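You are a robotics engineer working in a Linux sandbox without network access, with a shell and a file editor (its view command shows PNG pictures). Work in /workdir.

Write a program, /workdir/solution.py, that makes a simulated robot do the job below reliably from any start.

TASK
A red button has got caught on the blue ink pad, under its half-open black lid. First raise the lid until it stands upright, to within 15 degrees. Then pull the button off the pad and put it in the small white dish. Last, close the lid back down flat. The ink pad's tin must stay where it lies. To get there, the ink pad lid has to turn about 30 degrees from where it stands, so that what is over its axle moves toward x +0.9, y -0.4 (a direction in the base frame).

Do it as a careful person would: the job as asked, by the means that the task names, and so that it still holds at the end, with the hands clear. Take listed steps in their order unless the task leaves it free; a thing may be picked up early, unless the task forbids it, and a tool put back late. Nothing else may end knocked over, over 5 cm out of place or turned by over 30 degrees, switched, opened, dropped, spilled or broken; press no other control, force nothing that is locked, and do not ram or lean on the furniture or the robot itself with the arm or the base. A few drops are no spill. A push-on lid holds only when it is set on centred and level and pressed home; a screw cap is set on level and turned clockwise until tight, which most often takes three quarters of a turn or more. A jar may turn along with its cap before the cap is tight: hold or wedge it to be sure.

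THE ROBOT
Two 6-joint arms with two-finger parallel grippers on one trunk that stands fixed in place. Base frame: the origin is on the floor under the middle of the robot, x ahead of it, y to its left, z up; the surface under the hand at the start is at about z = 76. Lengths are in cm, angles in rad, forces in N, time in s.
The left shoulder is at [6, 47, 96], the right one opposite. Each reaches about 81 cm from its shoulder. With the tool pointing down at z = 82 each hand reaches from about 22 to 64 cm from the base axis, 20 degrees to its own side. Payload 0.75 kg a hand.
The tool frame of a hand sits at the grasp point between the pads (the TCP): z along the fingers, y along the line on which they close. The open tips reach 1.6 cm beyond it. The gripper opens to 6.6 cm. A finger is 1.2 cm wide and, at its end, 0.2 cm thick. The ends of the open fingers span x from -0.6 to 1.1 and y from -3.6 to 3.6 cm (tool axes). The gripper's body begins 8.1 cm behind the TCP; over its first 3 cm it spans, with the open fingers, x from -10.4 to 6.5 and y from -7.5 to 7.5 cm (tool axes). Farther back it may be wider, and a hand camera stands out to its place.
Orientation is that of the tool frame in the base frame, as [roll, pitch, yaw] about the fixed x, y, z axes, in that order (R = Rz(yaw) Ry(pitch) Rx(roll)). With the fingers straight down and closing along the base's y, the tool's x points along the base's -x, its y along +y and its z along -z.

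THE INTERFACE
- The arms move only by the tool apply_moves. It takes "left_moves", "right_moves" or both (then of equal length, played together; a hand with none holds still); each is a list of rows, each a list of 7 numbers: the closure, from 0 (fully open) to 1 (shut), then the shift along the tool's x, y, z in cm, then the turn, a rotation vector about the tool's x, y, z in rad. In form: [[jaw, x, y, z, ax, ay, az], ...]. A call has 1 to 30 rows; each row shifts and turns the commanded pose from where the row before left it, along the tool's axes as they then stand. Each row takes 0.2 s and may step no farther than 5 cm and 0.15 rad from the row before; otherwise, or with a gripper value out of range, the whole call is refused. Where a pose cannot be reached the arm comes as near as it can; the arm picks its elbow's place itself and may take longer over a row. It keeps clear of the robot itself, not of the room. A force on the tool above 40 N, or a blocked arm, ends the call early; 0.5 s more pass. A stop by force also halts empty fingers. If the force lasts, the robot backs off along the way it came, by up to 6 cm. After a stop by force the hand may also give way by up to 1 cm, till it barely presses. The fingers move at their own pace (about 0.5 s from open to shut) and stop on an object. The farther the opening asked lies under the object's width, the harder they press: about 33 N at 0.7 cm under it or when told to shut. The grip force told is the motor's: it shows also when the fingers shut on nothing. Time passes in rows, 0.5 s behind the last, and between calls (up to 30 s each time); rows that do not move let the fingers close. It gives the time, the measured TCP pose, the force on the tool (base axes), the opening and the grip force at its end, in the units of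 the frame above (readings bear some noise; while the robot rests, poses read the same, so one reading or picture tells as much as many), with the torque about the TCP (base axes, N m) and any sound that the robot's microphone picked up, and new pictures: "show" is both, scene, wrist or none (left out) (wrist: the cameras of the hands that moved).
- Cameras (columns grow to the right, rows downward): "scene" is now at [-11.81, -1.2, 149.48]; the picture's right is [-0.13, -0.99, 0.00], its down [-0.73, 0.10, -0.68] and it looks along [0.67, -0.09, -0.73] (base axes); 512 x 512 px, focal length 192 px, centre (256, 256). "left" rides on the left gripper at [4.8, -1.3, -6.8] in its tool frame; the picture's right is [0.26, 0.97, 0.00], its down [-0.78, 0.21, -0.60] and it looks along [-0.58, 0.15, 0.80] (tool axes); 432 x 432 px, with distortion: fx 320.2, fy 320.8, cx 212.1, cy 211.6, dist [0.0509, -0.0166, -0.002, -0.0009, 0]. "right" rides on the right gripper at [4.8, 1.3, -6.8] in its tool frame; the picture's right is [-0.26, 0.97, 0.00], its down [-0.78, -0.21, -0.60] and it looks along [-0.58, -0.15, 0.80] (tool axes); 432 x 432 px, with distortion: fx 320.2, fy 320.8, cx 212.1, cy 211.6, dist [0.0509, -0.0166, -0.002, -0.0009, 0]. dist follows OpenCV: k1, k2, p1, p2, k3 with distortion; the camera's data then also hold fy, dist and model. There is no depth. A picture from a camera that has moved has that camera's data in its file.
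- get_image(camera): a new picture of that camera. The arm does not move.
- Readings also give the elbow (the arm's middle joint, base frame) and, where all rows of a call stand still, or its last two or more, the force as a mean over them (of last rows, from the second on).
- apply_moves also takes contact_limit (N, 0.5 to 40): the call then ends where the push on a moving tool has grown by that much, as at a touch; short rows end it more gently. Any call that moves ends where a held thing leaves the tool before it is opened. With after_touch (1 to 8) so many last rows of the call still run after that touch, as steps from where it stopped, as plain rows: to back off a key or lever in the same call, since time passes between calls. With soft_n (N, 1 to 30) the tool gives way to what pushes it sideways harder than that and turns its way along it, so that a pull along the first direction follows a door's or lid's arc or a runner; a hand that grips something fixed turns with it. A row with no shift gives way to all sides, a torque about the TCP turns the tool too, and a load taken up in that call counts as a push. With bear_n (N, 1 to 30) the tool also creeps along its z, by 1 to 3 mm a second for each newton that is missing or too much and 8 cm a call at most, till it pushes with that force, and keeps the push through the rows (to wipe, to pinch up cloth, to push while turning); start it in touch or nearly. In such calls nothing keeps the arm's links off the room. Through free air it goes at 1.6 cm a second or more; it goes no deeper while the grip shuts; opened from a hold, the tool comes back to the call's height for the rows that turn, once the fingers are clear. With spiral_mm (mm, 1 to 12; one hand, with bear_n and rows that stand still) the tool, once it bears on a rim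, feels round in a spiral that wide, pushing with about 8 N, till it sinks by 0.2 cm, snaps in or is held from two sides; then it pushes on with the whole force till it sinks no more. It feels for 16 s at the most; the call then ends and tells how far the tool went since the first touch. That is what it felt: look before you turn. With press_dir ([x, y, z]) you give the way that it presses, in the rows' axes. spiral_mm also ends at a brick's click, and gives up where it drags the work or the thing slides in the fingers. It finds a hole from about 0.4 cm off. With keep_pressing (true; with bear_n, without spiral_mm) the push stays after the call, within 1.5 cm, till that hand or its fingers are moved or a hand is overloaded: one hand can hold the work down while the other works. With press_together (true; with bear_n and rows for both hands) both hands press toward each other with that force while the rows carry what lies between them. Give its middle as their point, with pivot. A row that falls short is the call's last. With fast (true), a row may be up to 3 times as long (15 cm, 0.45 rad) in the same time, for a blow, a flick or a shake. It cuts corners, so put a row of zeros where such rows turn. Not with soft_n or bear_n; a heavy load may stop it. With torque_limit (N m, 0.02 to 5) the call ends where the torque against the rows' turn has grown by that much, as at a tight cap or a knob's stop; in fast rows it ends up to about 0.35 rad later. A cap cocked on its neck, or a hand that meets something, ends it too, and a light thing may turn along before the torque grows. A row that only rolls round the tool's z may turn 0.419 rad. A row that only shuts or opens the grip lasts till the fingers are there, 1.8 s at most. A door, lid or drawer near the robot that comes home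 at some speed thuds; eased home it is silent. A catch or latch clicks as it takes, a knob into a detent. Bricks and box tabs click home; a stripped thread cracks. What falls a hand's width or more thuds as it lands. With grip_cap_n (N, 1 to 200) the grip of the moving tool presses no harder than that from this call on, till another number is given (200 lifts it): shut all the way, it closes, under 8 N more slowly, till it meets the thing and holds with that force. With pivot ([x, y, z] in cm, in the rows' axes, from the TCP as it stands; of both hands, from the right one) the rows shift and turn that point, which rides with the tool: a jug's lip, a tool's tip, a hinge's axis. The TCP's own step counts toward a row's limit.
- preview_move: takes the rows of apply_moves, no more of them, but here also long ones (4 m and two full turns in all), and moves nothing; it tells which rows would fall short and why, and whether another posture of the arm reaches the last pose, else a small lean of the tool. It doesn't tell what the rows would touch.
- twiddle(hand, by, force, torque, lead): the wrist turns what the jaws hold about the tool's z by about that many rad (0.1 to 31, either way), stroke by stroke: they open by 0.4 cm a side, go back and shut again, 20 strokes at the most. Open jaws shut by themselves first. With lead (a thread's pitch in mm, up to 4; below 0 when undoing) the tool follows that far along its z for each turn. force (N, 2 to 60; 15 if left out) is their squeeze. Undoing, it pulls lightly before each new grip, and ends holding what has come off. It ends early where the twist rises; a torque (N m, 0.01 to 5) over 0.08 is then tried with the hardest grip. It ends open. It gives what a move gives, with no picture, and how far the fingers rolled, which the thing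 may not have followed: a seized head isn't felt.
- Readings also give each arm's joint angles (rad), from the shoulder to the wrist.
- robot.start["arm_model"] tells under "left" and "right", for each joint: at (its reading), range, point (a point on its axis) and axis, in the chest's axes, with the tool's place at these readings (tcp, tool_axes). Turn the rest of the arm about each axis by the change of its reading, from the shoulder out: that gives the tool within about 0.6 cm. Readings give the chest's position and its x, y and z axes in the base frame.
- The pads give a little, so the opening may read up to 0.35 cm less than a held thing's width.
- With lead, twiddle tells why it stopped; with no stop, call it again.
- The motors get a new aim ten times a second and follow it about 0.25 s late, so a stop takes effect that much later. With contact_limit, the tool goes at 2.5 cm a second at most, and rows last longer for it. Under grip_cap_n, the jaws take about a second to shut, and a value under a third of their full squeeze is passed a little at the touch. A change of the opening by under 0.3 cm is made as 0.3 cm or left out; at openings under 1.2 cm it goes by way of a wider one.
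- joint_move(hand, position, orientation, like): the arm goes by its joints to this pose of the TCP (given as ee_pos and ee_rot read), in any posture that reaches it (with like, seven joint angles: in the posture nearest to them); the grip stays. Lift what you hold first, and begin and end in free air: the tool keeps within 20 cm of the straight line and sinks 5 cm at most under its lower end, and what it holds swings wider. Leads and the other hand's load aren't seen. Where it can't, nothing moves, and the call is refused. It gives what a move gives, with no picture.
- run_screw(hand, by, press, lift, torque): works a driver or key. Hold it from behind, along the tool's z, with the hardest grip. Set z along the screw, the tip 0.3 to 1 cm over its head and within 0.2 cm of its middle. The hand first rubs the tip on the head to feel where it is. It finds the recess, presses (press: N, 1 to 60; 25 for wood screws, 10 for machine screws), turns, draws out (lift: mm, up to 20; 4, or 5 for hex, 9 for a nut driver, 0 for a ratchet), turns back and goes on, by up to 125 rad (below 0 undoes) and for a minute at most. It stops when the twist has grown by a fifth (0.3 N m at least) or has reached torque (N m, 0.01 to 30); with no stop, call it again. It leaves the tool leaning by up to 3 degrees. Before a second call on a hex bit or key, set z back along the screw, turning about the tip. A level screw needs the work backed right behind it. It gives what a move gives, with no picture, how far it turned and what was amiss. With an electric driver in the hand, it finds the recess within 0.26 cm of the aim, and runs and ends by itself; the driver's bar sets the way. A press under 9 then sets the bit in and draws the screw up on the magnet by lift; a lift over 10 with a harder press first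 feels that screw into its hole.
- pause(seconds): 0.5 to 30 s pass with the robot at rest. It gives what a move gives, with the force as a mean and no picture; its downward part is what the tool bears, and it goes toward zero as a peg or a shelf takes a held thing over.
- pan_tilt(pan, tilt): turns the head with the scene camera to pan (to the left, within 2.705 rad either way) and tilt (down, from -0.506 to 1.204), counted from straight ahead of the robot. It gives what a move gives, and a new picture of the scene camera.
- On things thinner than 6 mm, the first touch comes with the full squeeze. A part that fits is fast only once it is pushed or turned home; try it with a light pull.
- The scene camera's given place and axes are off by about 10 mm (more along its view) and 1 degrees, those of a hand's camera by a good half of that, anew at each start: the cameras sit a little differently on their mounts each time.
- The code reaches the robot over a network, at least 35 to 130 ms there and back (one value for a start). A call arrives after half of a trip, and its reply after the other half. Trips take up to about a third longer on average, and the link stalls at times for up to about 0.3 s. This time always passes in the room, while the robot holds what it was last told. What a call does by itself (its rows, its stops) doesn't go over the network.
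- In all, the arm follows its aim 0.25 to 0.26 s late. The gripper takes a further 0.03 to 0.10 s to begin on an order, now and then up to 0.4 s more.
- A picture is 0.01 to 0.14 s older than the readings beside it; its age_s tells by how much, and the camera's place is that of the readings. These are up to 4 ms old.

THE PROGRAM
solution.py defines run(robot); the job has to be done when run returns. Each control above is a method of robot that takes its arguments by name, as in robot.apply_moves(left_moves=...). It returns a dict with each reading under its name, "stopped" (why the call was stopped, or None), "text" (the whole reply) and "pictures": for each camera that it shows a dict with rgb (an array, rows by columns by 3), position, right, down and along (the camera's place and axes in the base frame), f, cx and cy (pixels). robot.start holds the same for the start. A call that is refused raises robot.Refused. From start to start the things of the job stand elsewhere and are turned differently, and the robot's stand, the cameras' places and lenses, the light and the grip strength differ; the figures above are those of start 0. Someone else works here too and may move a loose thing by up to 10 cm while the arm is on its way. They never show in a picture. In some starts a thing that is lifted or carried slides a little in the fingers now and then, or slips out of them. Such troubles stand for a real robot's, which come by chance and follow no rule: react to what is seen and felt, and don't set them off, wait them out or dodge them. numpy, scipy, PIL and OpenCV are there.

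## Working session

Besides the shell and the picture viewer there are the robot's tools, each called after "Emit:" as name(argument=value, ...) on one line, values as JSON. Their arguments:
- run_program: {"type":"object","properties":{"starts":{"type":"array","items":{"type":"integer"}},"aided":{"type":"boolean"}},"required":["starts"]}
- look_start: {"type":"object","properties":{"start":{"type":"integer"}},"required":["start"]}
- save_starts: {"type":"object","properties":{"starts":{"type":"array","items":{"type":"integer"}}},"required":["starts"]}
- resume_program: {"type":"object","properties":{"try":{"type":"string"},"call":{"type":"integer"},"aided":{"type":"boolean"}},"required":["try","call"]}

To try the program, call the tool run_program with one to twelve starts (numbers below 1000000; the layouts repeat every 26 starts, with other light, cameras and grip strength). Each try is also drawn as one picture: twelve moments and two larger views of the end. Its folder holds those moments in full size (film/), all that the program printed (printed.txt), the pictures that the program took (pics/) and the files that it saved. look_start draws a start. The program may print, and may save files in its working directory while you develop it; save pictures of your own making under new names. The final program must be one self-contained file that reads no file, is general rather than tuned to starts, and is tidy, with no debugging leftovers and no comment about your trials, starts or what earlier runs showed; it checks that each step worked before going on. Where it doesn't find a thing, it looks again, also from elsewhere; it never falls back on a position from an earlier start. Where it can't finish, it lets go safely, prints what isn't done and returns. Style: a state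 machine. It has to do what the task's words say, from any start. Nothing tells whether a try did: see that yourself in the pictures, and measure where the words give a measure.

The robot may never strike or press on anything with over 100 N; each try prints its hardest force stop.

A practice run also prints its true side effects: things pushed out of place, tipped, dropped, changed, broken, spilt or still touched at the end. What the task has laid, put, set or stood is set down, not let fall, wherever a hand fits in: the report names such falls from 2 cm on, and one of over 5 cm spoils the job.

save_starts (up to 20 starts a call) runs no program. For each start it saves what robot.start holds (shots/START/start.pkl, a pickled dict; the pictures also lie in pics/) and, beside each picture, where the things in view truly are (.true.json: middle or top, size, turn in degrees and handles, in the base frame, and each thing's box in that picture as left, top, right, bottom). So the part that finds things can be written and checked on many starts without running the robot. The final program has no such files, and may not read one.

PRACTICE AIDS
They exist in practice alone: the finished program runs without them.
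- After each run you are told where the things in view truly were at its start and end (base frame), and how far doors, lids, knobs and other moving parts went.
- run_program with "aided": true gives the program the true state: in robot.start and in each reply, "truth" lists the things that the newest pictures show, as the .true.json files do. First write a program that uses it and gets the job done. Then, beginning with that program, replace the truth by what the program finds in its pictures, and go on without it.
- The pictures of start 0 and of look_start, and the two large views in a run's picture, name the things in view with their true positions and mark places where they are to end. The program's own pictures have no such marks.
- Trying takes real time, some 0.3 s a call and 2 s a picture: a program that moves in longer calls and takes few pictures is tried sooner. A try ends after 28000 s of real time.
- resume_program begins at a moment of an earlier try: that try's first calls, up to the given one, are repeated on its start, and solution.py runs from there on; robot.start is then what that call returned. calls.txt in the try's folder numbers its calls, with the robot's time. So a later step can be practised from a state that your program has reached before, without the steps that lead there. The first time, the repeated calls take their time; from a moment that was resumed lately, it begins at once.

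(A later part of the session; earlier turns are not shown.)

View /workdir/my/m_right_0.png

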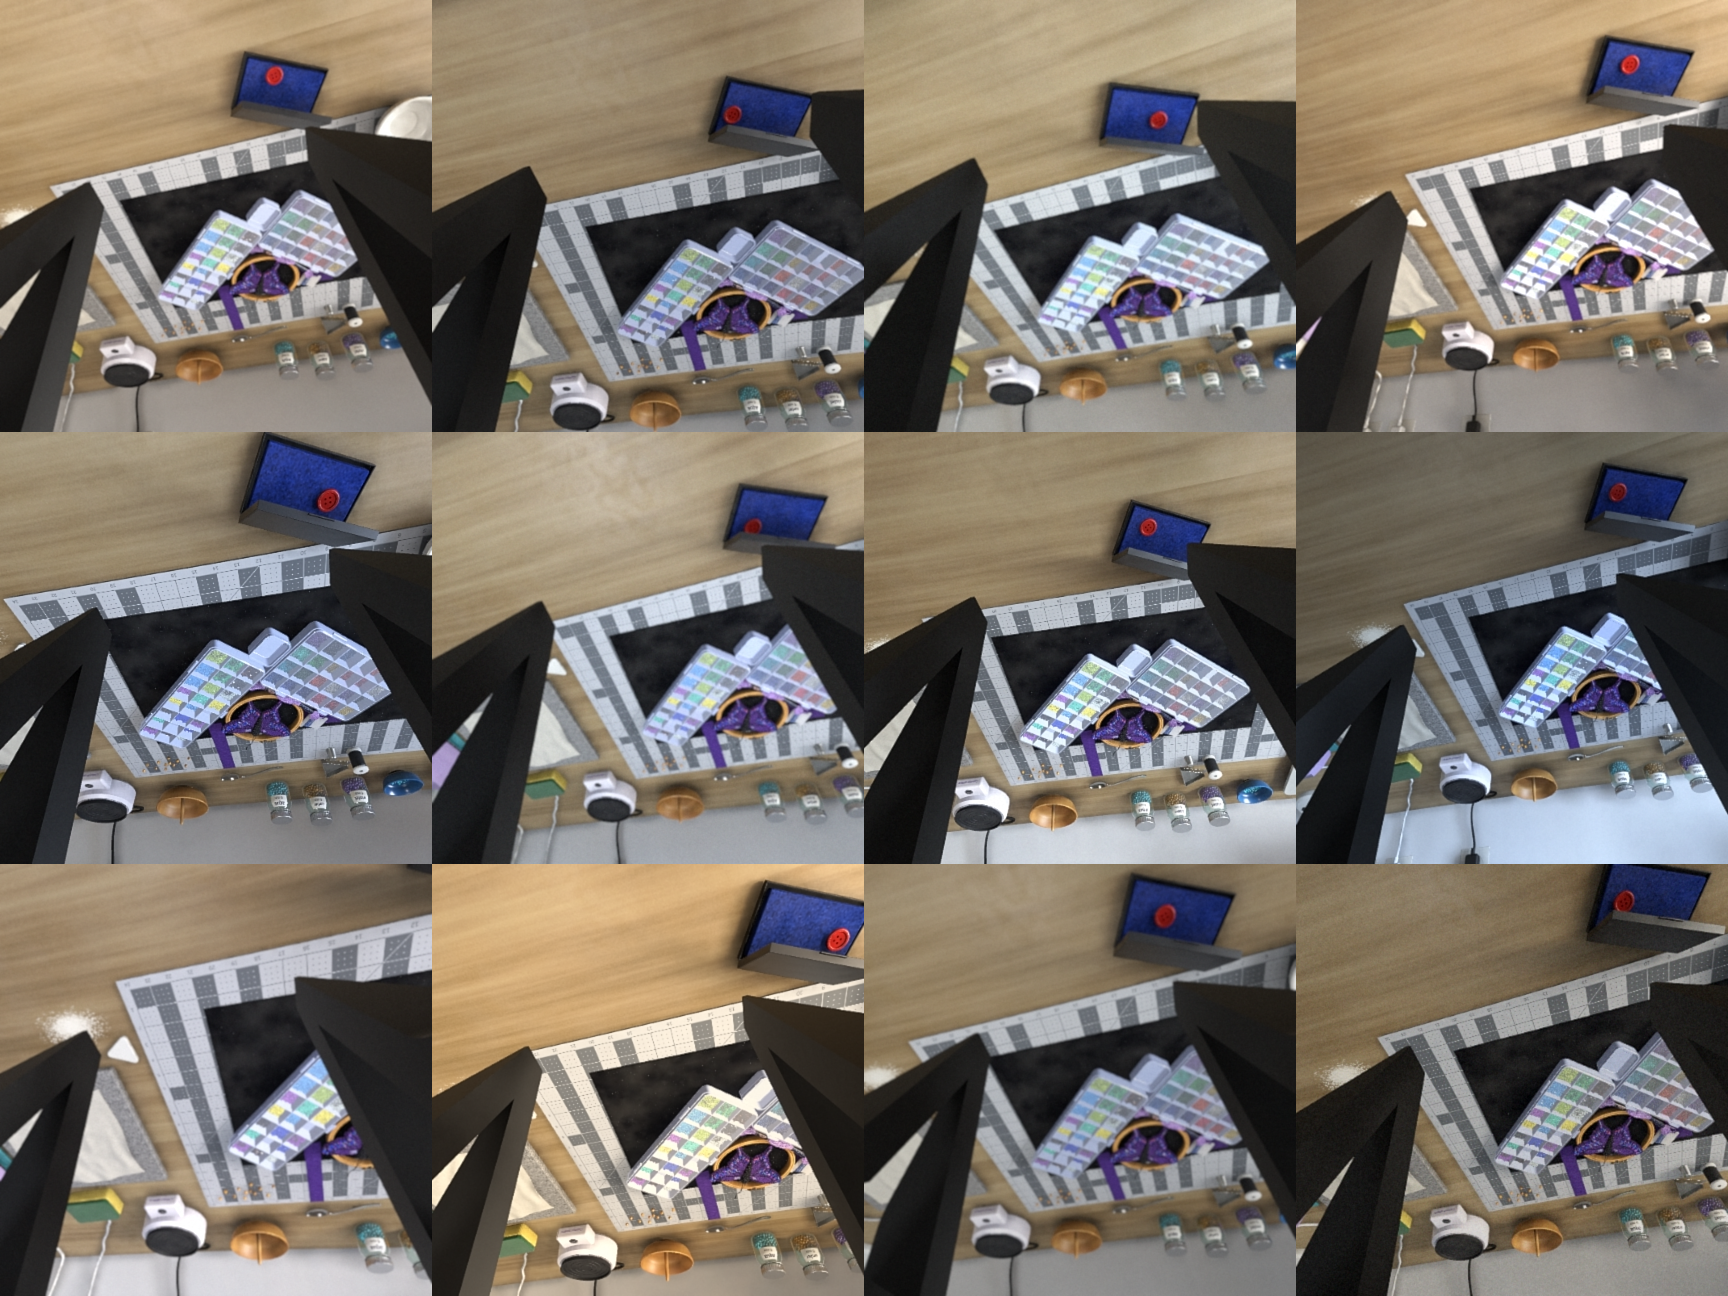

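View /workdir/my/m_scene_0.png

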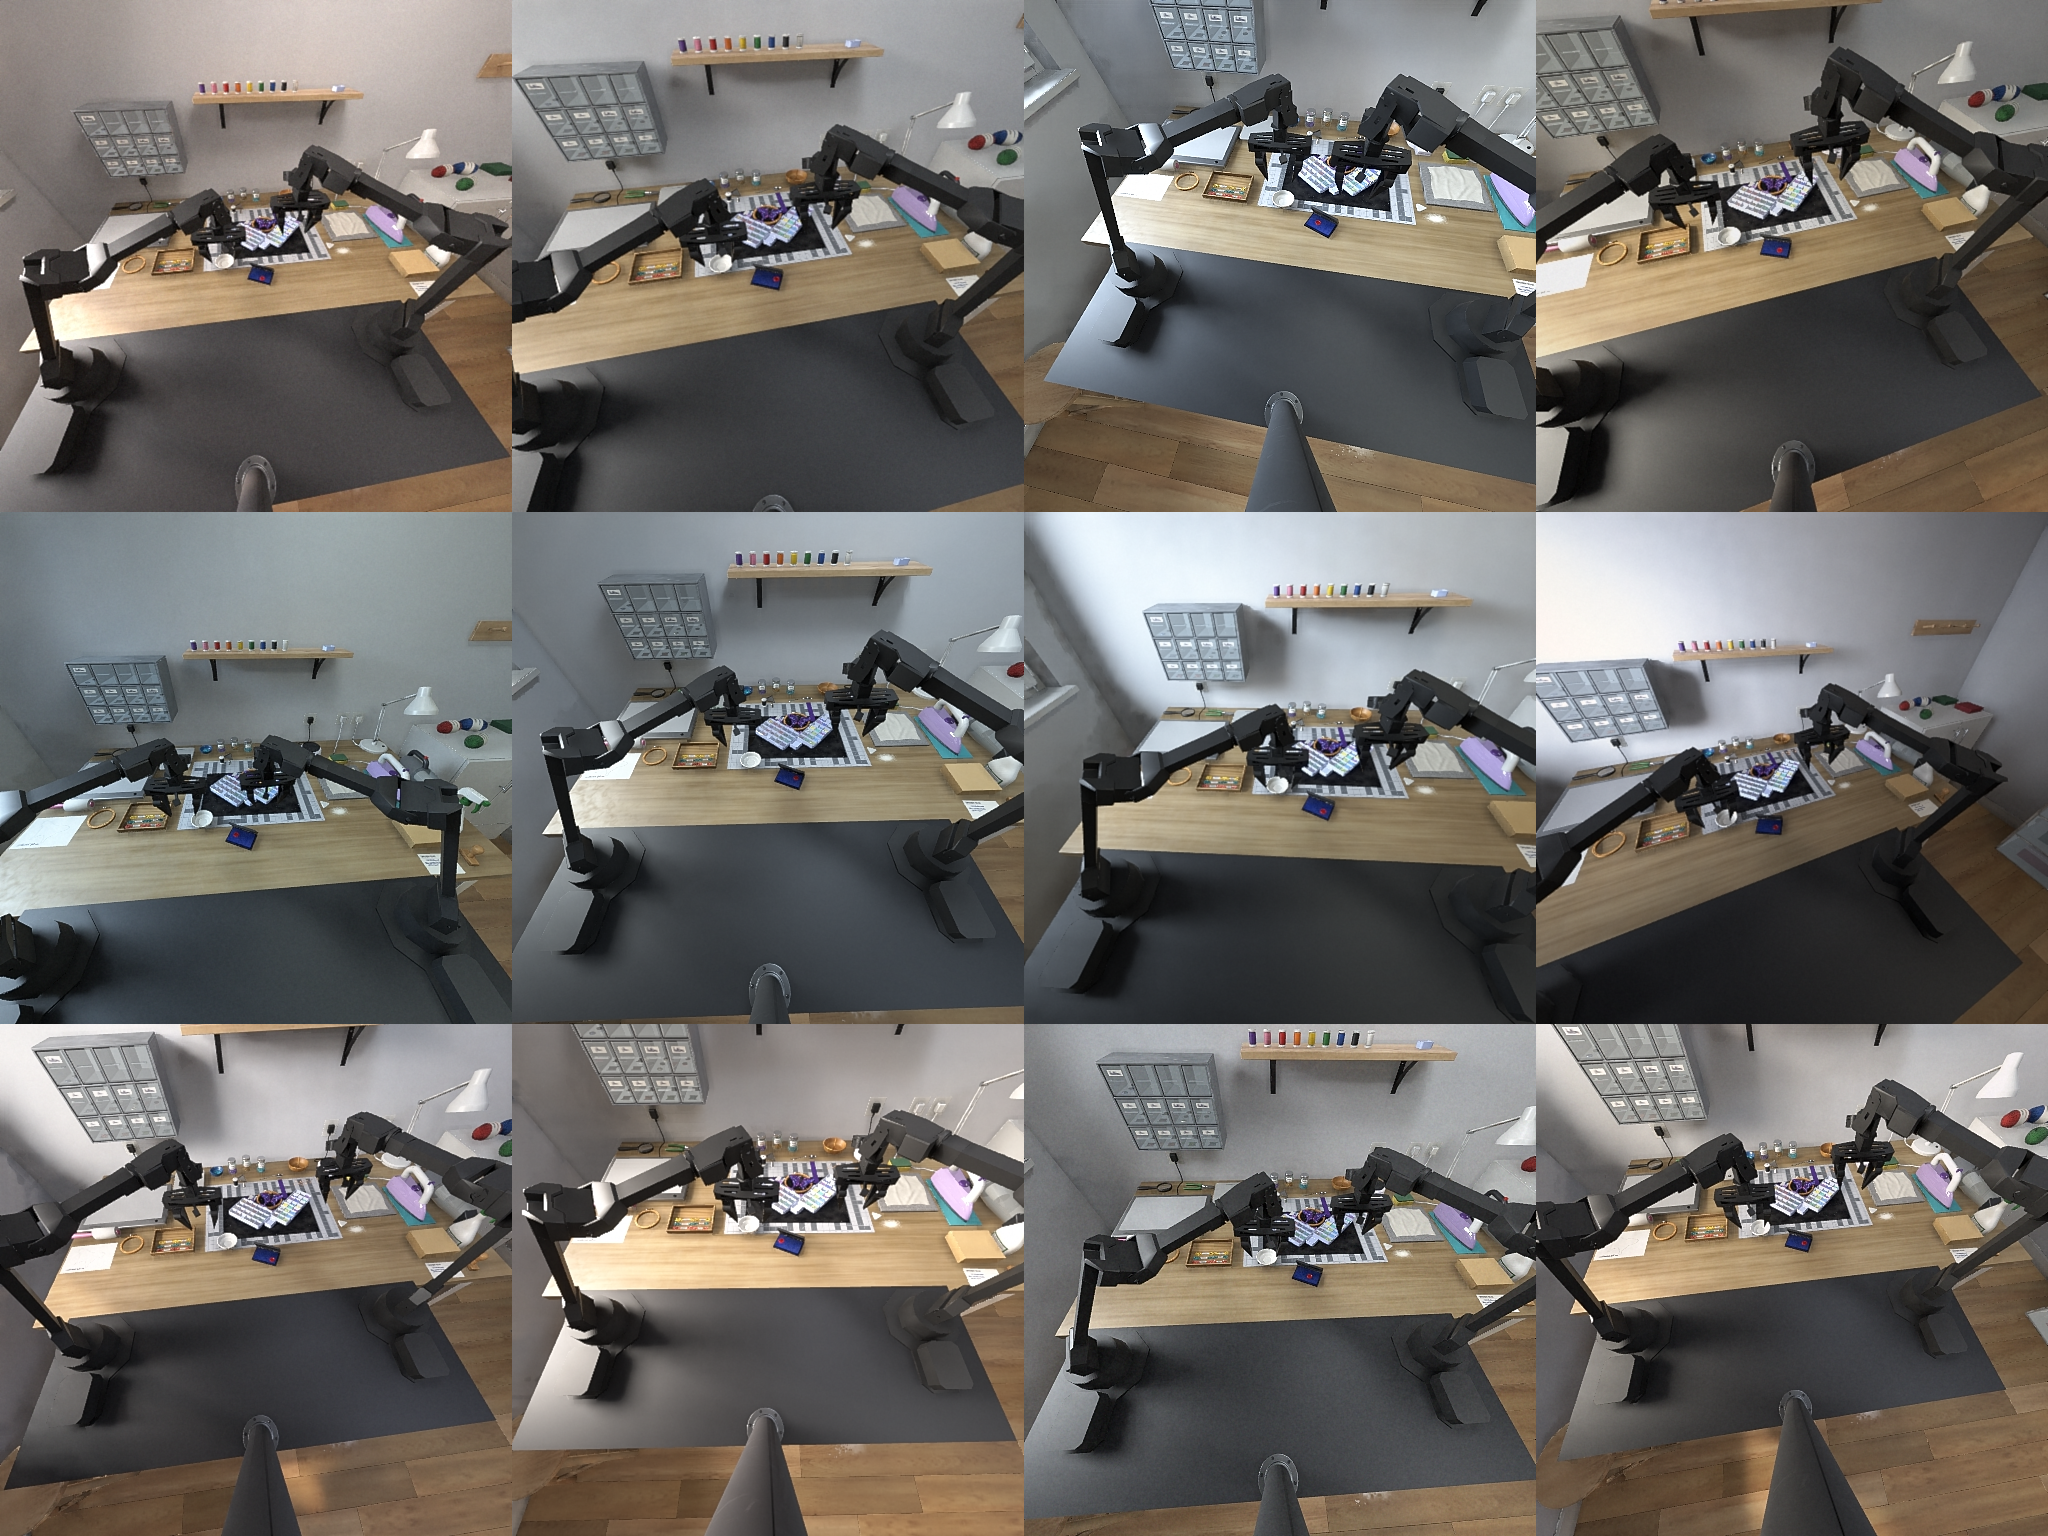

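```bash
cd /workdir; mkdir -p dev; cat > dev/lib0.py <<'E'
import numpy as np, pickle, cv2
from scipy.spatial.transform import Rotation as Rot
np.set_printoptions(precision=2, suppress=True, linewidth=160)
DOWN=np.diag([-1.,1,-1])
def Rz(a): return Rot.from_euler('z',a,degrees=True).as_matrix()
def Ry(a): return Rot.from_euler('y',a,degrees=True).as_matrix()
def Rx(a): return Rot.from_euler('x',a,degrees=True).as_matrix()
class Arm:
    def __init__(s,ctx,side):
        s.c=ctx;s.side=side
        s.p,s.R=s.pose();s.jaw=0.
    def pose(s):
        r=s.c.last
        return np.array(r[s.side+'_ee_pos']),Rot.from_euler('xyz',r[s.side+'_ee_rot']).as_matrix()
    def rows(s,p,R,jaw,step,rstep=0.12):
        rv=Rot.from_matrix(s.R.T@R).as_rotvec()
        n=int(max(1,np.ceil(np.linalg.norm(p-s.p)/step),np.ceil(np.linalg.norm(rv)/rstep)))
        out=[];Rc=s.R.copy();d=(p-s.p)/n
        for i in range(n):
            out.append([jaw,*(Rc.T@d),*(rv/n)]);Rc=Rc@Rot.from_rotvec(rv/n).as_matrix()
        s.p=np.array(p,float);s.R=R
        return out
    def go(s,p=None,R=None,jaw=None,step=3.,hold=0,tag='',**kw):
        p=s.p if p is None else np.array(p,float);R=s.R if R is None else R
        if jaw is not None:s.jaw=jaw
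        rows=s.rows(p,R,s.jaw,step)+[[s.jaw,0,0,0,0,0,0]]*hold
        rows=[[float(x) for x in r] for r in rows]
        while rows:
            k=dict(kw)
            if len(rows)>30:k.pop('show',None)
            r=s.c.robot.apply_moves(**{s.side+'_moves':rows[:30]},**k);rows=rows[30:]
            s.c.last=r
            if r['stopped']:break
        q,Q=s.pose()
        print(tag,s.side,'t',r['time_s'],'cmd',s.p,'err',q-s.p,'roterr',Rot.from_matrix(Q@s.R.T).as_rotvec(degrees=True),'F',r[s.side+'_ft_force'],'w',r[s.side+'_gripper_width'],r[s.side+'_finger_force'],r['stopped'])
        s.c.keep(r,tag)
        return r
class Ctx:
    def __init__(s,robot):
        s.robot=robot;s.last=robot.start;s.log=[];s.keep(robot.start,'start')
    def keep(s,r,tag):
        if r.get('pictures'): s.log.append((tag,dict(r)))
    def truth(s,names=('ink pad lid','ink pad','button','white bead dish')):
        t=s.last.get('truth')
        if t is None:return {}
        if isinstance(t,dict): t=t.get('things',t)
        return {x['name']:x for x in t if x['name'] in names}
    def pt(s):
        T=s.truth()
        print('   TRUTH',{k:(v.get('centre'),v.get('yaw'),v.get('tilt'),v.get('now')) for k,v in T.items()})
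    def save(s): pickle.dump(s.log,open('log.pkl','wb'))
E
cat > dev/e1.py <<'E'
def run(robot):
    c=Ctx(robot);L=Arm(c,'left');R=Arm(c,'right')
    print(type(robot.start['truth']), str(robot.start['truth'])[:300])
    T=c.truth();P=np.array(T['ink pad']['centre']);u=np.array([.906,-.423,0]);a=np.array([.423,.906,0]);Z=np.array([0,0,1.])
    for i in range(3): R.go(tag='zero',hold=2)
    L.go([30,28,104],DOWN,tag='park')
    G=Rz(-25)@DOWN
    P0=P*[1,1,0]
    R.go(P0-16*u+Z*98,G,show='wrist',tag='v1',hold=2);c.pt()
    print(c.last['text'])
    R.go(tag='zero',hold=2)
    R.go(P0-10*u+Z*90,G,show='wrist',tag='v2',hold=2)
    R.go(P0-6*u+Z*86,G,show='both',tag='v3',hold=2)
    R.go(jaw=.5,show='wrist',tag='v4',hold=3)
    R.go(jaw=1,show='wrist',tag='v5',hold=3)
    R.go(P0-6*u+Z*82,G,show='wrist',tag='v6',hold=2)
    # left looks from the side
    Q=Rz(-115)@Ry(-50)@DOWN
    L.go(P0-4*u+22*a+Z*92,Q,show='wrist',tag='side',hold=2)
    R.go(jaw=0,hold=3)
    L.go(show='wrist',tag='side2',hold=1)
    c.pt()
    c.save()
E
cat dev/lib0.py dev/e1.py > solution.py
```

```text
(no output)
```

Emit:
run_program(starts=[0], aided=true)

```text
start 0: the program ran to its end; ended at 25 s after 14 calls; force stops 0; side effects: none; picture: runs/004_start0/film.png
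truly, at the start (base frame, cm): ink pad lid middle [42.6, -11.0, 80.3], turned to 59.7 degrees (shut 0.0, open 180.0); button middle [38.3, -10.4, 77.4], turned 10.0 degrees; bead dish top [49.5, 6.3, 77.0], turned -90.0 degrees; ink pad middle [40.5, -10.0, 76.6], turned -115.0 degrees; white bead dish middle [49.5, 6.3, 77.8], turned -90.0 degrees; coral floss skein middle [49.5, 31.2, 76.7], turned -92.0 degrees; small findings box lid middle [60.1, -14.9, 78.1], turned 137.0 degrees; teal floss skein middle [51.9, 31.0, 76.7], turned -89.0 degrees
truly, at the end (base frame, cm): ink pad lid middle [42.6, -11.0, 80.3], turned to 59.7 degrees (shut 0.0, open 180.0); button middle [38.3, -10.4, 77.4], turned 10.0 degrees; bead dish top [49.5, 6.3, 77.0], turned -90.0 degrees; ink pad middle [40.5, -10.0, 76.6], turned -115.0 degrees; white bead dish middle [49.5, 6.3, 77.8], turned -90.0 degrees; coral floss skein middle [49.5, 31.2, 76.7], turned -92.0 degrees; teal floss skein middle [51.9, 31.0, 76.7], turned -89.0 degrees; yellow floss skein middle [54.3, 30.8, 76.7], turned -90.0 degrees; floss tray middle [54.5, 31.0, 77.1], turned -90.0 degrees; small findings box lid middle [60.1, -14.9, 78.1], turned 137.0 degrees; small findings box middle [60.1, -14.9, 77.3], turned 137.0 degrees; seed bead organiser lid middle [67.8, -6.0, 78.6], turned to -0.0 degrees (shut 0.0, open 180.0); seed bead organiser middle [67.9, -6.0, 77.5], turned 47.0 degrees; black felt sheet middle [67.4, -14.8, 76.4], turned -90.0 degrees; grid mat middle [70.8, -15.0, 76.1], turned -90.0 degrees; magenta floss skein middle [72.1, -11.4, 77.2], turned -90.0 degrees
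truly, parts that move: ink pad lid turns from 0 (shut) to 180 (open) degrees: 59.7 at the start, 59.7 to 59.7 on the way, 59.7 at the end; seed bead organiser lid turns from 0 (shut) to 180 (open) degrees: -0 at the start, -0 to -0 on the way, -0 at the end; cut bead organiser lid turns from 0 (shut) to 180 (open) degrees: -0 at the start, -0 to -0 on the way, -0 at the end
  0.13] roterr [-0.19  0.09 -0.01] F [-8.7, -18.7, -3.9] w 6.59 0.2 None
   TRUTH {'ink pad lid': ([42.6, -11.0, 80.3], None, None, 59.7), 'button': ([38.3, -10.4, 77.4], 10.0, 0, None), 'ink pad': ([40.5, -10.0, 76.6], -115.0, 0, None), 'white bead dish': ([49.5, 6.3, 77.8], -90.0, 0, None)}
time_s: 8.5
left_ee_pos: [30.28, 27.92, 103.72]
left_ee_rot: [3.14, -0.014, 3.14]
left_ft_force: [10.8, -8.1, 4.1]
left_mean force: [9.99, -8.88, 4.68]
left_ft_torque: [0.22, 0.19, 0.04]
left_gripper_width: 6.59
left_finger_force: 0.1
left_joint angles: [0.661, -0.154, 0.0, 1.822, 0.009, 1.489, 0.658]
left_elbow: [7.0, 46.19, 126.6]
right_ee_pos: [26.13, -3.44, 98.13]
right_ee_rot: [-3.138, 0.0, 2.705]
right_ft_force: [-8.7, -18.7, -3.9]
right_mean force: [-8.0, -18.03, -4.89]
right_ft_torque: [-0.36, 0.17, 0.03]
right_gripper_width: 6.59
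right_finger_force: 0.2
right_joint angles: [1.138, 0.44, 0.0, 1.215, 0.0, 1.491, 1.573]
right_elbow: [13.59, -30.5, 120.6]
right joints allow a turn about the tool's z of: [1.396, -4.538]
chest position: [-0.02, -0.0, 96.01]
chest axes: [[1.0, 0.0, 0.0], [0.0, 1.0, 0.0], [0.0, 0.0, 1.0]]
head pan, tilt: [-0.134, 0.826]
zero right t 9.7 cmd [26.   -3.23 98.  ] err [ 0.11 -0.1   0.17] roterr [-0.13 -0.07 -0.02] F [-8.3, -20.0, -6.3] w 6.59 0.0 None
v2 right t 11.5 cmd [31.44 -5.77 90.  ] err [0.27 0.32 0.54] roterr [ 0.29 -0.26 -0.07] F [1.3, 2.8, 5.4] w 6.59 0.0 None
v3 right t 12.9 cmd [35.06 -7.46 86.  ] err [0.18 0.43 0.63] roterr [ 0.4  -0.31 -0.01] F [1.6, 3.4, 6.0] w 6.59 0.1 None
v4 right t 14.5 cmd [35.06 -7.46 86.  ] err [0.14 0.31 0.38] roterr [ 0.25 -0.37 -0.01] F [3.3, 5.0, 6.0] w 3.31 0.0 None
v5 right t 16.1 cmd [35.06 -7.46 86.  ] err [0.14 0.28 0.33] roterr [ 0.22 -0.29 -0.01] F [1.8, 2.8, 3.2] w 0.0 26.3 None
v6 right t 17.5 cmd [35.06 -7.46 82.  ] err [0.19 0.38 0.54] roterr [ 0.43 -0.52  0.1 ] F [2.8, 4.1, 4.9] w 0.0 26.2 None
side left t 22.1 cmd [46.18 11.62 92.  ] err [-0.22  0.02  0.33] roterr [-0.65  0.28  0.23] F [-20.2, 9.3, -1.3] w 6.59 0.1 None
 right t 23.9 cmd [35.06 -7.46 82.  ] err [0.23 0.25 0.38] roterr [ 0.25 -0.37  0.1 ] F [1.4, 0.6, 4.4] w 6.59 0.1 None
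side2 left t 24.8 cmd [46.18 11.62 92.  ] err [-0.17 -0.01  0.37] roterr [-0.67  0.25  0.22] F [-14.7, 6.6, 0.2] w 6.59 0.1 None
   TRUTH {'ink pad lid': ([42.6, -11.0, 80.3], None, None, 59.7), 'button': ([38.3, -10.4, 77.4], 10.0, 0, None), 'ink pad': ([40.5, -10.0, 76.6], -115.0, 0, None), 'white bead dish': ([49.5, 6.3, 77.8], -90.0, 0, None)}
```

```bash
cd /workdir; ls runs/004_start0 runs/004_start0/*/; head -12 runs/004_start0/printed.txt | cut -c1-400; cat > dev/mont.py <<'E'
import sys,pickle,numpy as np,cv2
def mont(ims,out,cols=4,scale=1):
    ims=[cv2.resize(i,(int(432*scale),int(432*scale)),interpolation=cv2.INTER_CUBIC if scale>1 else cv2.INTER_AREA) for i in ims]
    while len(ims)%cols: ims.append(ims[0]*0)
    m=np.vstack([np.hstack(ims[i:i+cols]) for i in range(0,len(ims),cols)])
    cv2.imwrite(out,m[:,:,::-1])
if __name__=='__main__':
    log=pickle.load(open(sys.argv[1]+'/log.pkl','rb'));ims=[]
    for tag,r in log:
        if tag=='start':continue
        for c,p in r['pictures'].items():
            im=p['rgb'].copy();cv2.putText(im,tag+' '+c,(5,425),0,.5,(255,255,0),1);ims.append(im)
    mont(ims,'/workdir/my/m.png',int(sys.argv[2]) if len(sys.argv)>2 else 4)
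E
python3 dev/mont.py runs/004_start0 3
```

```text
runs/004_start0:
calls.txt
film
film.png
log.pkl
pics
printed.txt
solution.py

runs/004_start0/film/:
00_0s.png
01_0s.png
02_6s.png
03_6s.png
04_11s.png
05_11s.png
06_13s.png
07_13s.png
08_22s.png
09_22s.png
10_25s.png
11_25s.png

runs/004_start0/pics/:
000_left.json
000_left.png
000_right.json
000_right.png
000_scene.json
000_scene.png
006_right.json
006_right.png
008_right.json
008_right.png
010_right.json
010_right.png
010_scene.json
010_scene.png
011_right.json
011_right.png
012_right.json
012_right.png
013_right.json
013_right.png
014_left.json
014_left.png
017_left.json
017_left.png
<class 'list'> [{'name': 'ink pad lid', 'centre': [42.6, -11.0, 80.3], 'handles': [[40.5, -10.0, 83.4]], 'moves': 'turns', 'axis': [0.42, 0.91, 0.0], 'pivot': [43.9, -11.6, 76.8], 'now': 59.7, 'shut_open': [0.0, 180.0]}, {'name': 'button', 'centre': [38.3, -10.4, 77.4], 'size': [2.2, 2.1, 0.4], 'yaw': 10.0, 'tilt'
zero right t 1.2 cmd [ 30.15 -18.61 112.78] err [-0.01  0.01 -0.01] roterr [0. 0. 0.] F [2.9, 3.3, 3.5] w 6.59 0.1 None
zero right t 2.4 cmd [ 30.15 -18.61 112.78] err [-0.01  0.01 -0.02] roterr [0. 0. 0.] F [2.1, 3.0, 2.4] w 6.59 0.1 None
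zero right t 3.6 cmd [ 30.15 -18.61 112.78] err [-0.01  0.01 -0.03] roterr [0. 0. 0.] F [2.3, 2.6, 3.4] w 6.59 0.0 None
park left t 6.0 cmd [ 30.  28. 104.] err [ 0.3  -0.25 -0.24] roterr [ 0.09  0.92 -0.03] F [11.0, -10.0, 5.8] w 6.59 0.0 None
v1 right t 8.5 cmd [26.   -3.23 98.  ] err [ 0.13 -0.21  0.13] roterr [-0.19  0.09 -0.01] F [-8.7, -18.7, -3.9] w 6.59 0.2 None
   TRUTH {'ink pad lid': ([42.6, -11.0, 80.3], None, None, 59.7), 'button': ([38.3, -10.4, 77.4], 10.0, 0, None), 'ink pad': ([40.5, -10.0, 76.6], -115.0, 0, None), 'white bead dish': ([49.5, 6.3, 77.8], -90.0, 0, None)}
time_s: 8.5
left_ee_pos: [30.28, 27.92, 103.72]
left_ee_rot: [3.14, -0.014, 3.14]
left_ft_force: [10.8, -8.1, 4.1]
left_mean force: [9.99, -8.88, 4.68]
```

View /workdir/my/m.png

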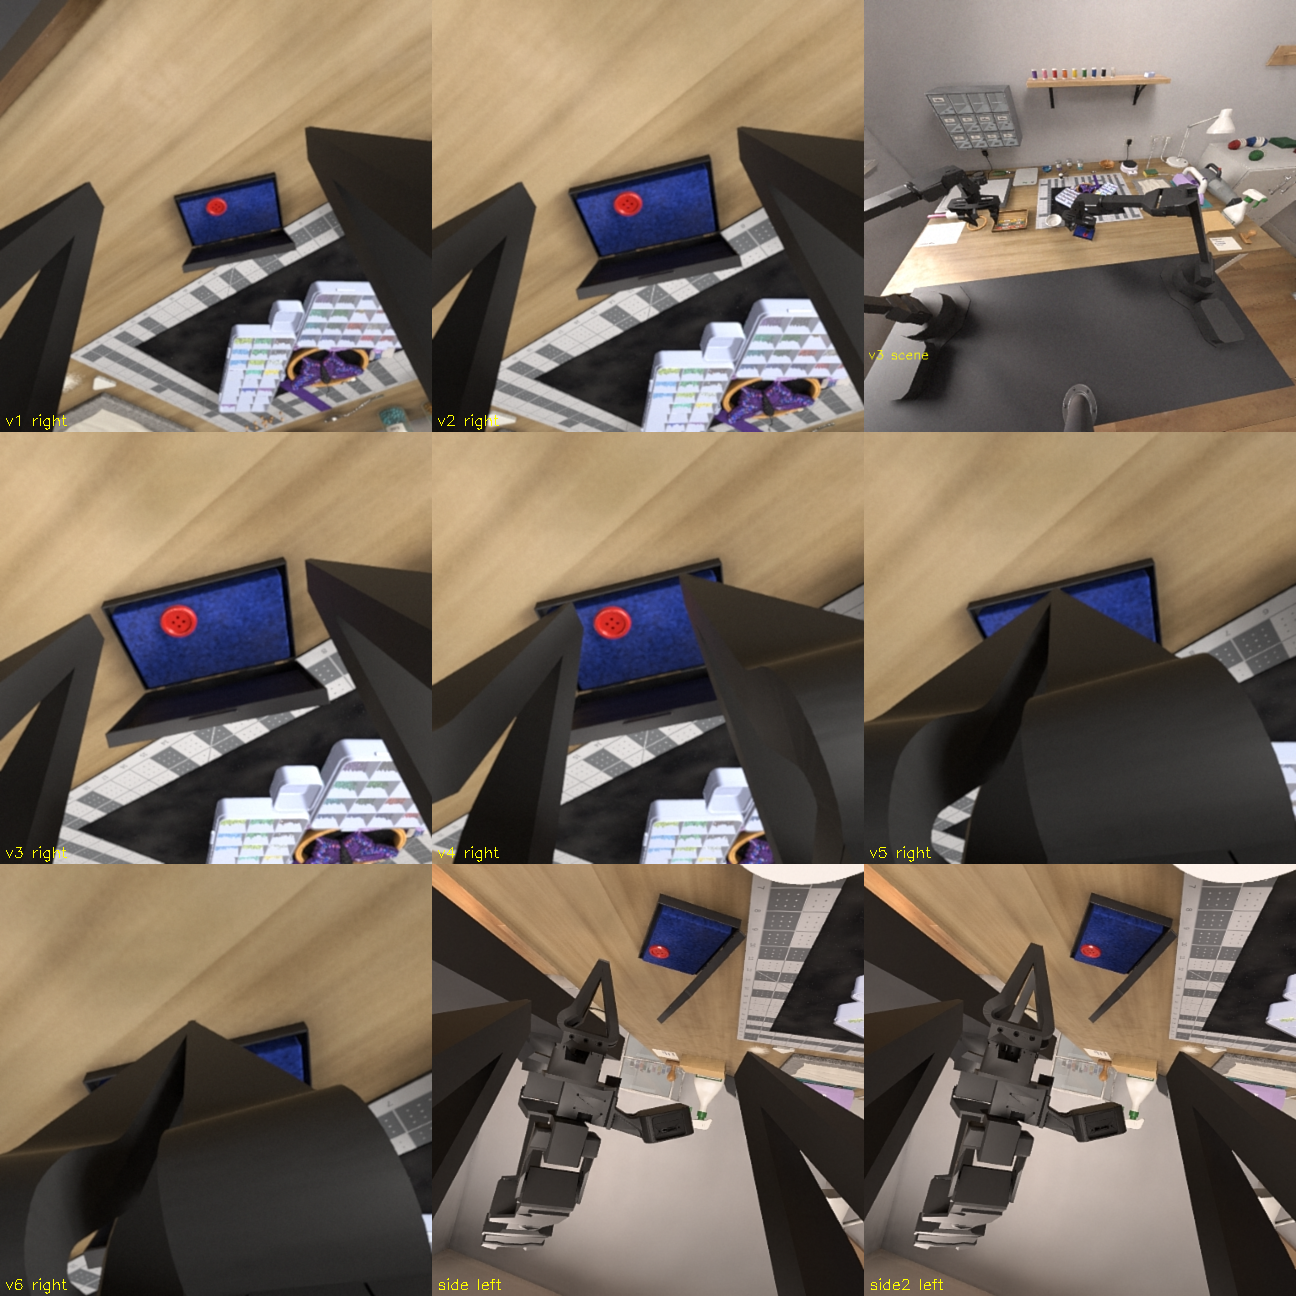

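```bash
cd /workdir; python3 - <<'E'
import cv2,numpy as np
a=cv2.imread('runs/004_start0/pics/010_right.png')[100:340,80:350]
b=cv2.imread('runs/004_start0/pics/017_left.png')[10:250,90:360]
g=lambda x:(255*(x/255.)**0.6).astype(np.uint8)
cv2.imwrite('my/m.png',np.hstack([cv2.resize(g(x),None,fx=3.3,fy=3.3,interpolation=cv2.INTER_CUBIC) for x in (a,b)]))
E
```

```text
(no output)
```

View /workdir/my/m.png

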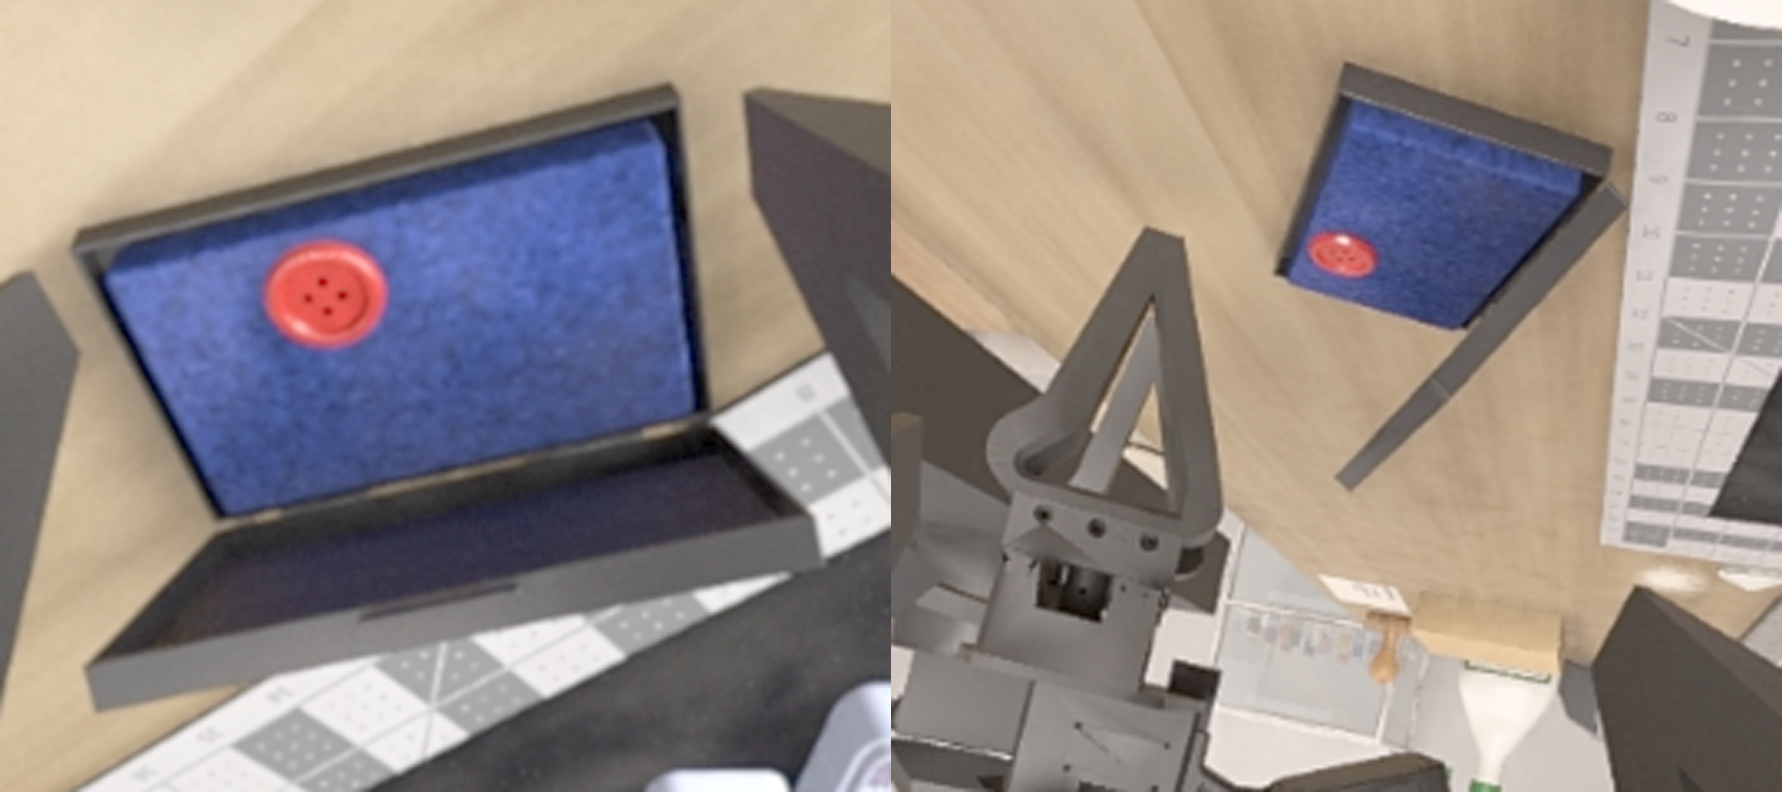

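```bash
cd /workdir; cat > dev/e2.py <<'E'
def run(robot):
    c=Ctx(robot);L=Arm(c,'left');R=Arm(c,'right')
    T=c.truth();P=np.array(T['ink pad']['centre']);u=np.array([.906,-.423,0]);a=np.array([.423,.906,0]);Z=np.array([0,0,1.])
    L.go([30,28,104],DOWN,tag='park')
    G=Rz(-25)@DOWN
    P0=P*[1,1,0]
    def tip(uu,z,Q,aa=0,x=0): return P0+uu*u+aa*a+Z*z-Q@np.array([x,0,1.6])
    R.go(P0-10*u+Z*90,G,show='wrist',tag='v2',hold=2)
    R.go(P0-6*u+Z*86,G,show='wrist',tag='v3',hold=2)
    G2=Rz(-25)@Ry(-20)@DOWN
    print(G2[:,2])
    R.go(tip(-3,82,G2,x=-.6),G2,jaw=0.2,show='wrist',tag='pre',hold=2);c.pt()
    for ang in (60,68,76,84,92,97):
        t=np.radians(ang)
        R.go(tip(3.75-7.4*np.cos(t),76.8+7.4*np.sin(t)-1.5,G2,x=-.6),G2,step=.5,show='wrist',tag=f'a{ang}');c.pt()
    R.go(tip(-2,84,G2,x=-.6),G2,jaw=0,show='wrist',tag='back');c.pt()
    R.go(P0-10*u+Z*90,G,show='wrist',tag='v2',hold=2)
    R.go(P0-6*u+Z*86,G,show='wrist',tag='v3',hold=2)
    R.go(P0-2*u+Z*82,G,show='wrist',tag='v4',hold=2);c.pt()
    # small moves
    for d in ([0,0,-.2],)*4+([0,0,.2],)*4+([.2,0,0],)*3+([-.2,0,0],)*4+([0,.2,0],)*3+([0,-.2,0],)*4:
        R.go(R.p+d,tag=str(d),show='wrist')
    R.go(tip(-2,88,G),G)
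    R.go(tip(8,88,G),G,show='wrist',tag='over')
    R.go(tip(8,83,G),G,jaw=.3,show='wrist',tag='behind');c.pt()
    for ang in (97,80,65,50,35,20,10,3,0,-2):
        t=np.radians(ang)
        R.go(tip(3.75-6*np.cos(t)+.7*np.sin(t),76.8+6*np.sin(t)+.7*np.cos(t),G,x=.6),G,step=.5,show='wrist',tag=f'c{ang}');c.pt()
    R.go(R.p+[0,0,4],jaw=0,show='wrist',tag='up')
    R.go(P0-6*u+Z*86,G,show='wrist',tag='v3',hold=2)
    R.go(P0-10*u+Z*90,G,show='both',tag='v2',hold=2);c.pt()
    c.save()
E
cat dev/lib0.py dev/e2.py > solution.py
```

```text
(no output)
```

Emit:
run_program(starts=[0], aided=true)

```text
start 0: the program ran to its end; ended at 59 s after 52 calls; force stops 0; side effects: none; picture: runs/005_start0/film.png
truly, at the start (base frame, cm): ink pad lid middle [42.6, -11.0, 80.3], turned to 59.7 degrees (shut 0.0, open 180.0); button middle [38.3, -10.4, 77.4], turned 10.0 degrees; bead dish top [49.5, 6.3, 77.0], turned -90.0 degrees; ink pad middle [40.5, -10.0, 76.6], turned -115.0 degrees; white bead dish middle [49.5, 6.3, 77.8], turned -90.0 degrees; coral floss skein middle [49.5, 31.2, 76.7], turned -92.0 degrees; small findings box lid middle [60.1, -14.9, 78.1], turned 137.0 degrees; teal floss skein middle [51.9, 31.0, 76.7], turned -89.0 degrees
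truly, at the end (base frame, cm): ink pad lid middle [40.1, -10.7, 77.5], turned to 1.1 degrees (shut 0.0, open 180.0); button middle [38.0, -11.1, 77.4], turned 11.0 degrees; bead dish top [49.5, 6.3, 77.0], turned -90.0 degrees; ink pad middle [40.1, -10.7, 76.6], turned -114.0 degrees; white bead dish middle [49.5, 6.3, 77.8], turned -90.0 degrees; small findings box lid middle [60.1, -14.9, 78.1], turned 137.0 degrees; small findings box middle [60.1, -14.9, 77.3], turned 137.0 degrees; coral floss skein middle [49.5, 31.2, 76.7], turned -92.0 degrees; teal floss skein middle [51.9, 31.0, 76.7], turned -89.0 degrees; yellow floss skein middle [54.3, 30.8, 76.7], turned -90.0 degrees; floss tray middle [54.5, 31.0, 77.1], turned -90.0 degrees; seed bead organiser lid middle [67.8, -6.0, 78.6], turned to -0.0 degrees (shut 0.0, open 180.0); seed bead organiser middle [67.9, -6.0, 77.5], turned 47.0 degrees; black felt sheet middle [67.4, -14.8, 76.4], turned -90.0 degrees; grid mat middle [70.8, -15.0, 76.1], turned -90.0 degrees; small hoop inner ring middle [55.0, 50.5, 76.5], turned -90.0 degrees
truly, parts that move: ink pad lid turns from 0 (shut) to 180 (open) degrees: 59.7 at the start, 1.1 to 89.6 on the way, 1.1 at the end; seed bead organiser lid turns from 0 (shut) to 180 (open) degrees: -0 at the start, -0 to -0 on the way, -0 at the end; cut bead organiser lid turns from 0 (shut) to 180 (open) degrees: -0 at the start, -0 to -0 on the way, -0 at the end
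.5], None, None, 1.1), 'button': ([38.3, -10.4, 77.4], 11.0, 1, None), 'ink pad': ([40.5, -10.0, 76.6], -115.0, 0, None), 'white bead dish': ([49.5, 6.3, 77.8], -90.0, 0, None)}
c20 right t 51.1 cmd [39.55 -9.56 81.11] err [ 0.15  0.01 -0.47] roterr [-0.33  0.47 -0.01] F [9.5, 11.8, -0.8] w 4.61 0.1 None
   TRUTH {'ink pad lid': ([40.5, -10.0, 77.5], None, None, 1.1), 'button': ([38.3, -10.4, 77.4], 11.0, 1, None), 'ink pad': ([40.5, -10.0, 76.6], -115.0, 0, None), 'white bead dish': ([49.5, 6.3, 77.8], -90.0, 0, None)}
c10 right t 52.3 cmd [39.2  -9.39 80.13] err [0.32 0.09 0.16] roterr [ 0.23  0.02 -0.02] F [6.9, 6.6, 3.7] w 4.61 0.0 None
   TRUTH {'ink pad lid': ([40.5, -10.0, 77.5], None, None, 1.1), 'button': ([38.3, -10.4, 77.4], 11.0, 1, None), 'ink pad': ([40.5, -10.0, 76.6], -115.0, 0, None), 'white bead dish': ([49.5, 6.3, 77.8], -90.0, 0, None)}
c3 right t 53.3 cmd [39.05 -9.32 79.41] err [0.38 0.19 0.64] roterr [ 0.55 -0.26 -0.01] F [1.9, 2.3, 5.7] w 4.61 0.1 None
   TRUTH {'ink pad lid': ([40.5, -10.0, 77.5], None, None, 1.1), 'button': ([38.3, -10.4, 77.4], 11.0, 1, None), 'ink pad': ([40.5, -10.0, 76.6], -115.0, 0, None), 'white bead dish': ([49.5, 6.3, 77.8], -90.0, 0, None)}
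c0 right t 54.1 cmd [39.01 -9.3  79.1 ] err [0.43 0.24 0.69] roterr [ 0.55 -0.38 -0.01] F [3.8, 3.1, 5.1] w 4.61 0.1 None
   TRUTH {'ink pad lid': ([40.5, -10.0, 77.5], None, None, 1.1), 'button': ([38.3, -10.4, 77.4], 11.0, 1, None), 'ink pad': ([40.5, -10.0, 76.6], -115.0, 0, None), 'white bead dish': ([49.5, 6.3, 77.8], -90.0, 0, None)}
c-2 right t 54.9 cmd [38.99 -9.29 78.89] err [0.43 0.21 0.64] roterr [ 0.55 -0.38 -0.01] F [2.7, 3.8, 4.6] w 4.61 0.1 None
   TRUTH {'ink pad lid': ([40.5, -10.0, 77.5], None, None, 1.1), 'button': ([38.3, -10.4, 77.4], 11.0, 1, None), 'ink pad': ([40.5, -10.0, 76.6], -115.0, 0, None), 'white bead dish': ([49.5, 6.3, 77.8], -90.0, 0, None)}
up right t 55.9 cmd [38.99 -9.29 82.89] err [-0.34 -0.62 -1.87] roterr [-1.78  1.4  -0.12] F [-2.1, -2.7, -9.6] w 6.59 0.0 None
v3 right t 57.3 cmd [35.06 -7.46 86.  ] err [ 0.2  -0.05 -1.27] roterr [-1.2   0.75  0.04] F [11.6, 14.0, -4.7] w 6.59 0.0 None
v2 right t 58.6 cmd [31.44 -5.77 90.  ] err [-0.07 -0.33 -1.63] roterr [-1.9   1.02 -0.13] F [-0.8, -2.3, -9.7] w 6.59 0.1 None
   TRUTH {'ink pad lid': ([40.1, -10.7, 77.5], None, None, 1.1), 'button': ([38.0, -11.1, 77.4], 11.0, 1, None), 'ink pad': ([40.1, -10.7, 76.6], -114.0, 0, None), 'white bead dish': ([49.5, 6.3, 77.8], -90.0, 0, None)}
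```

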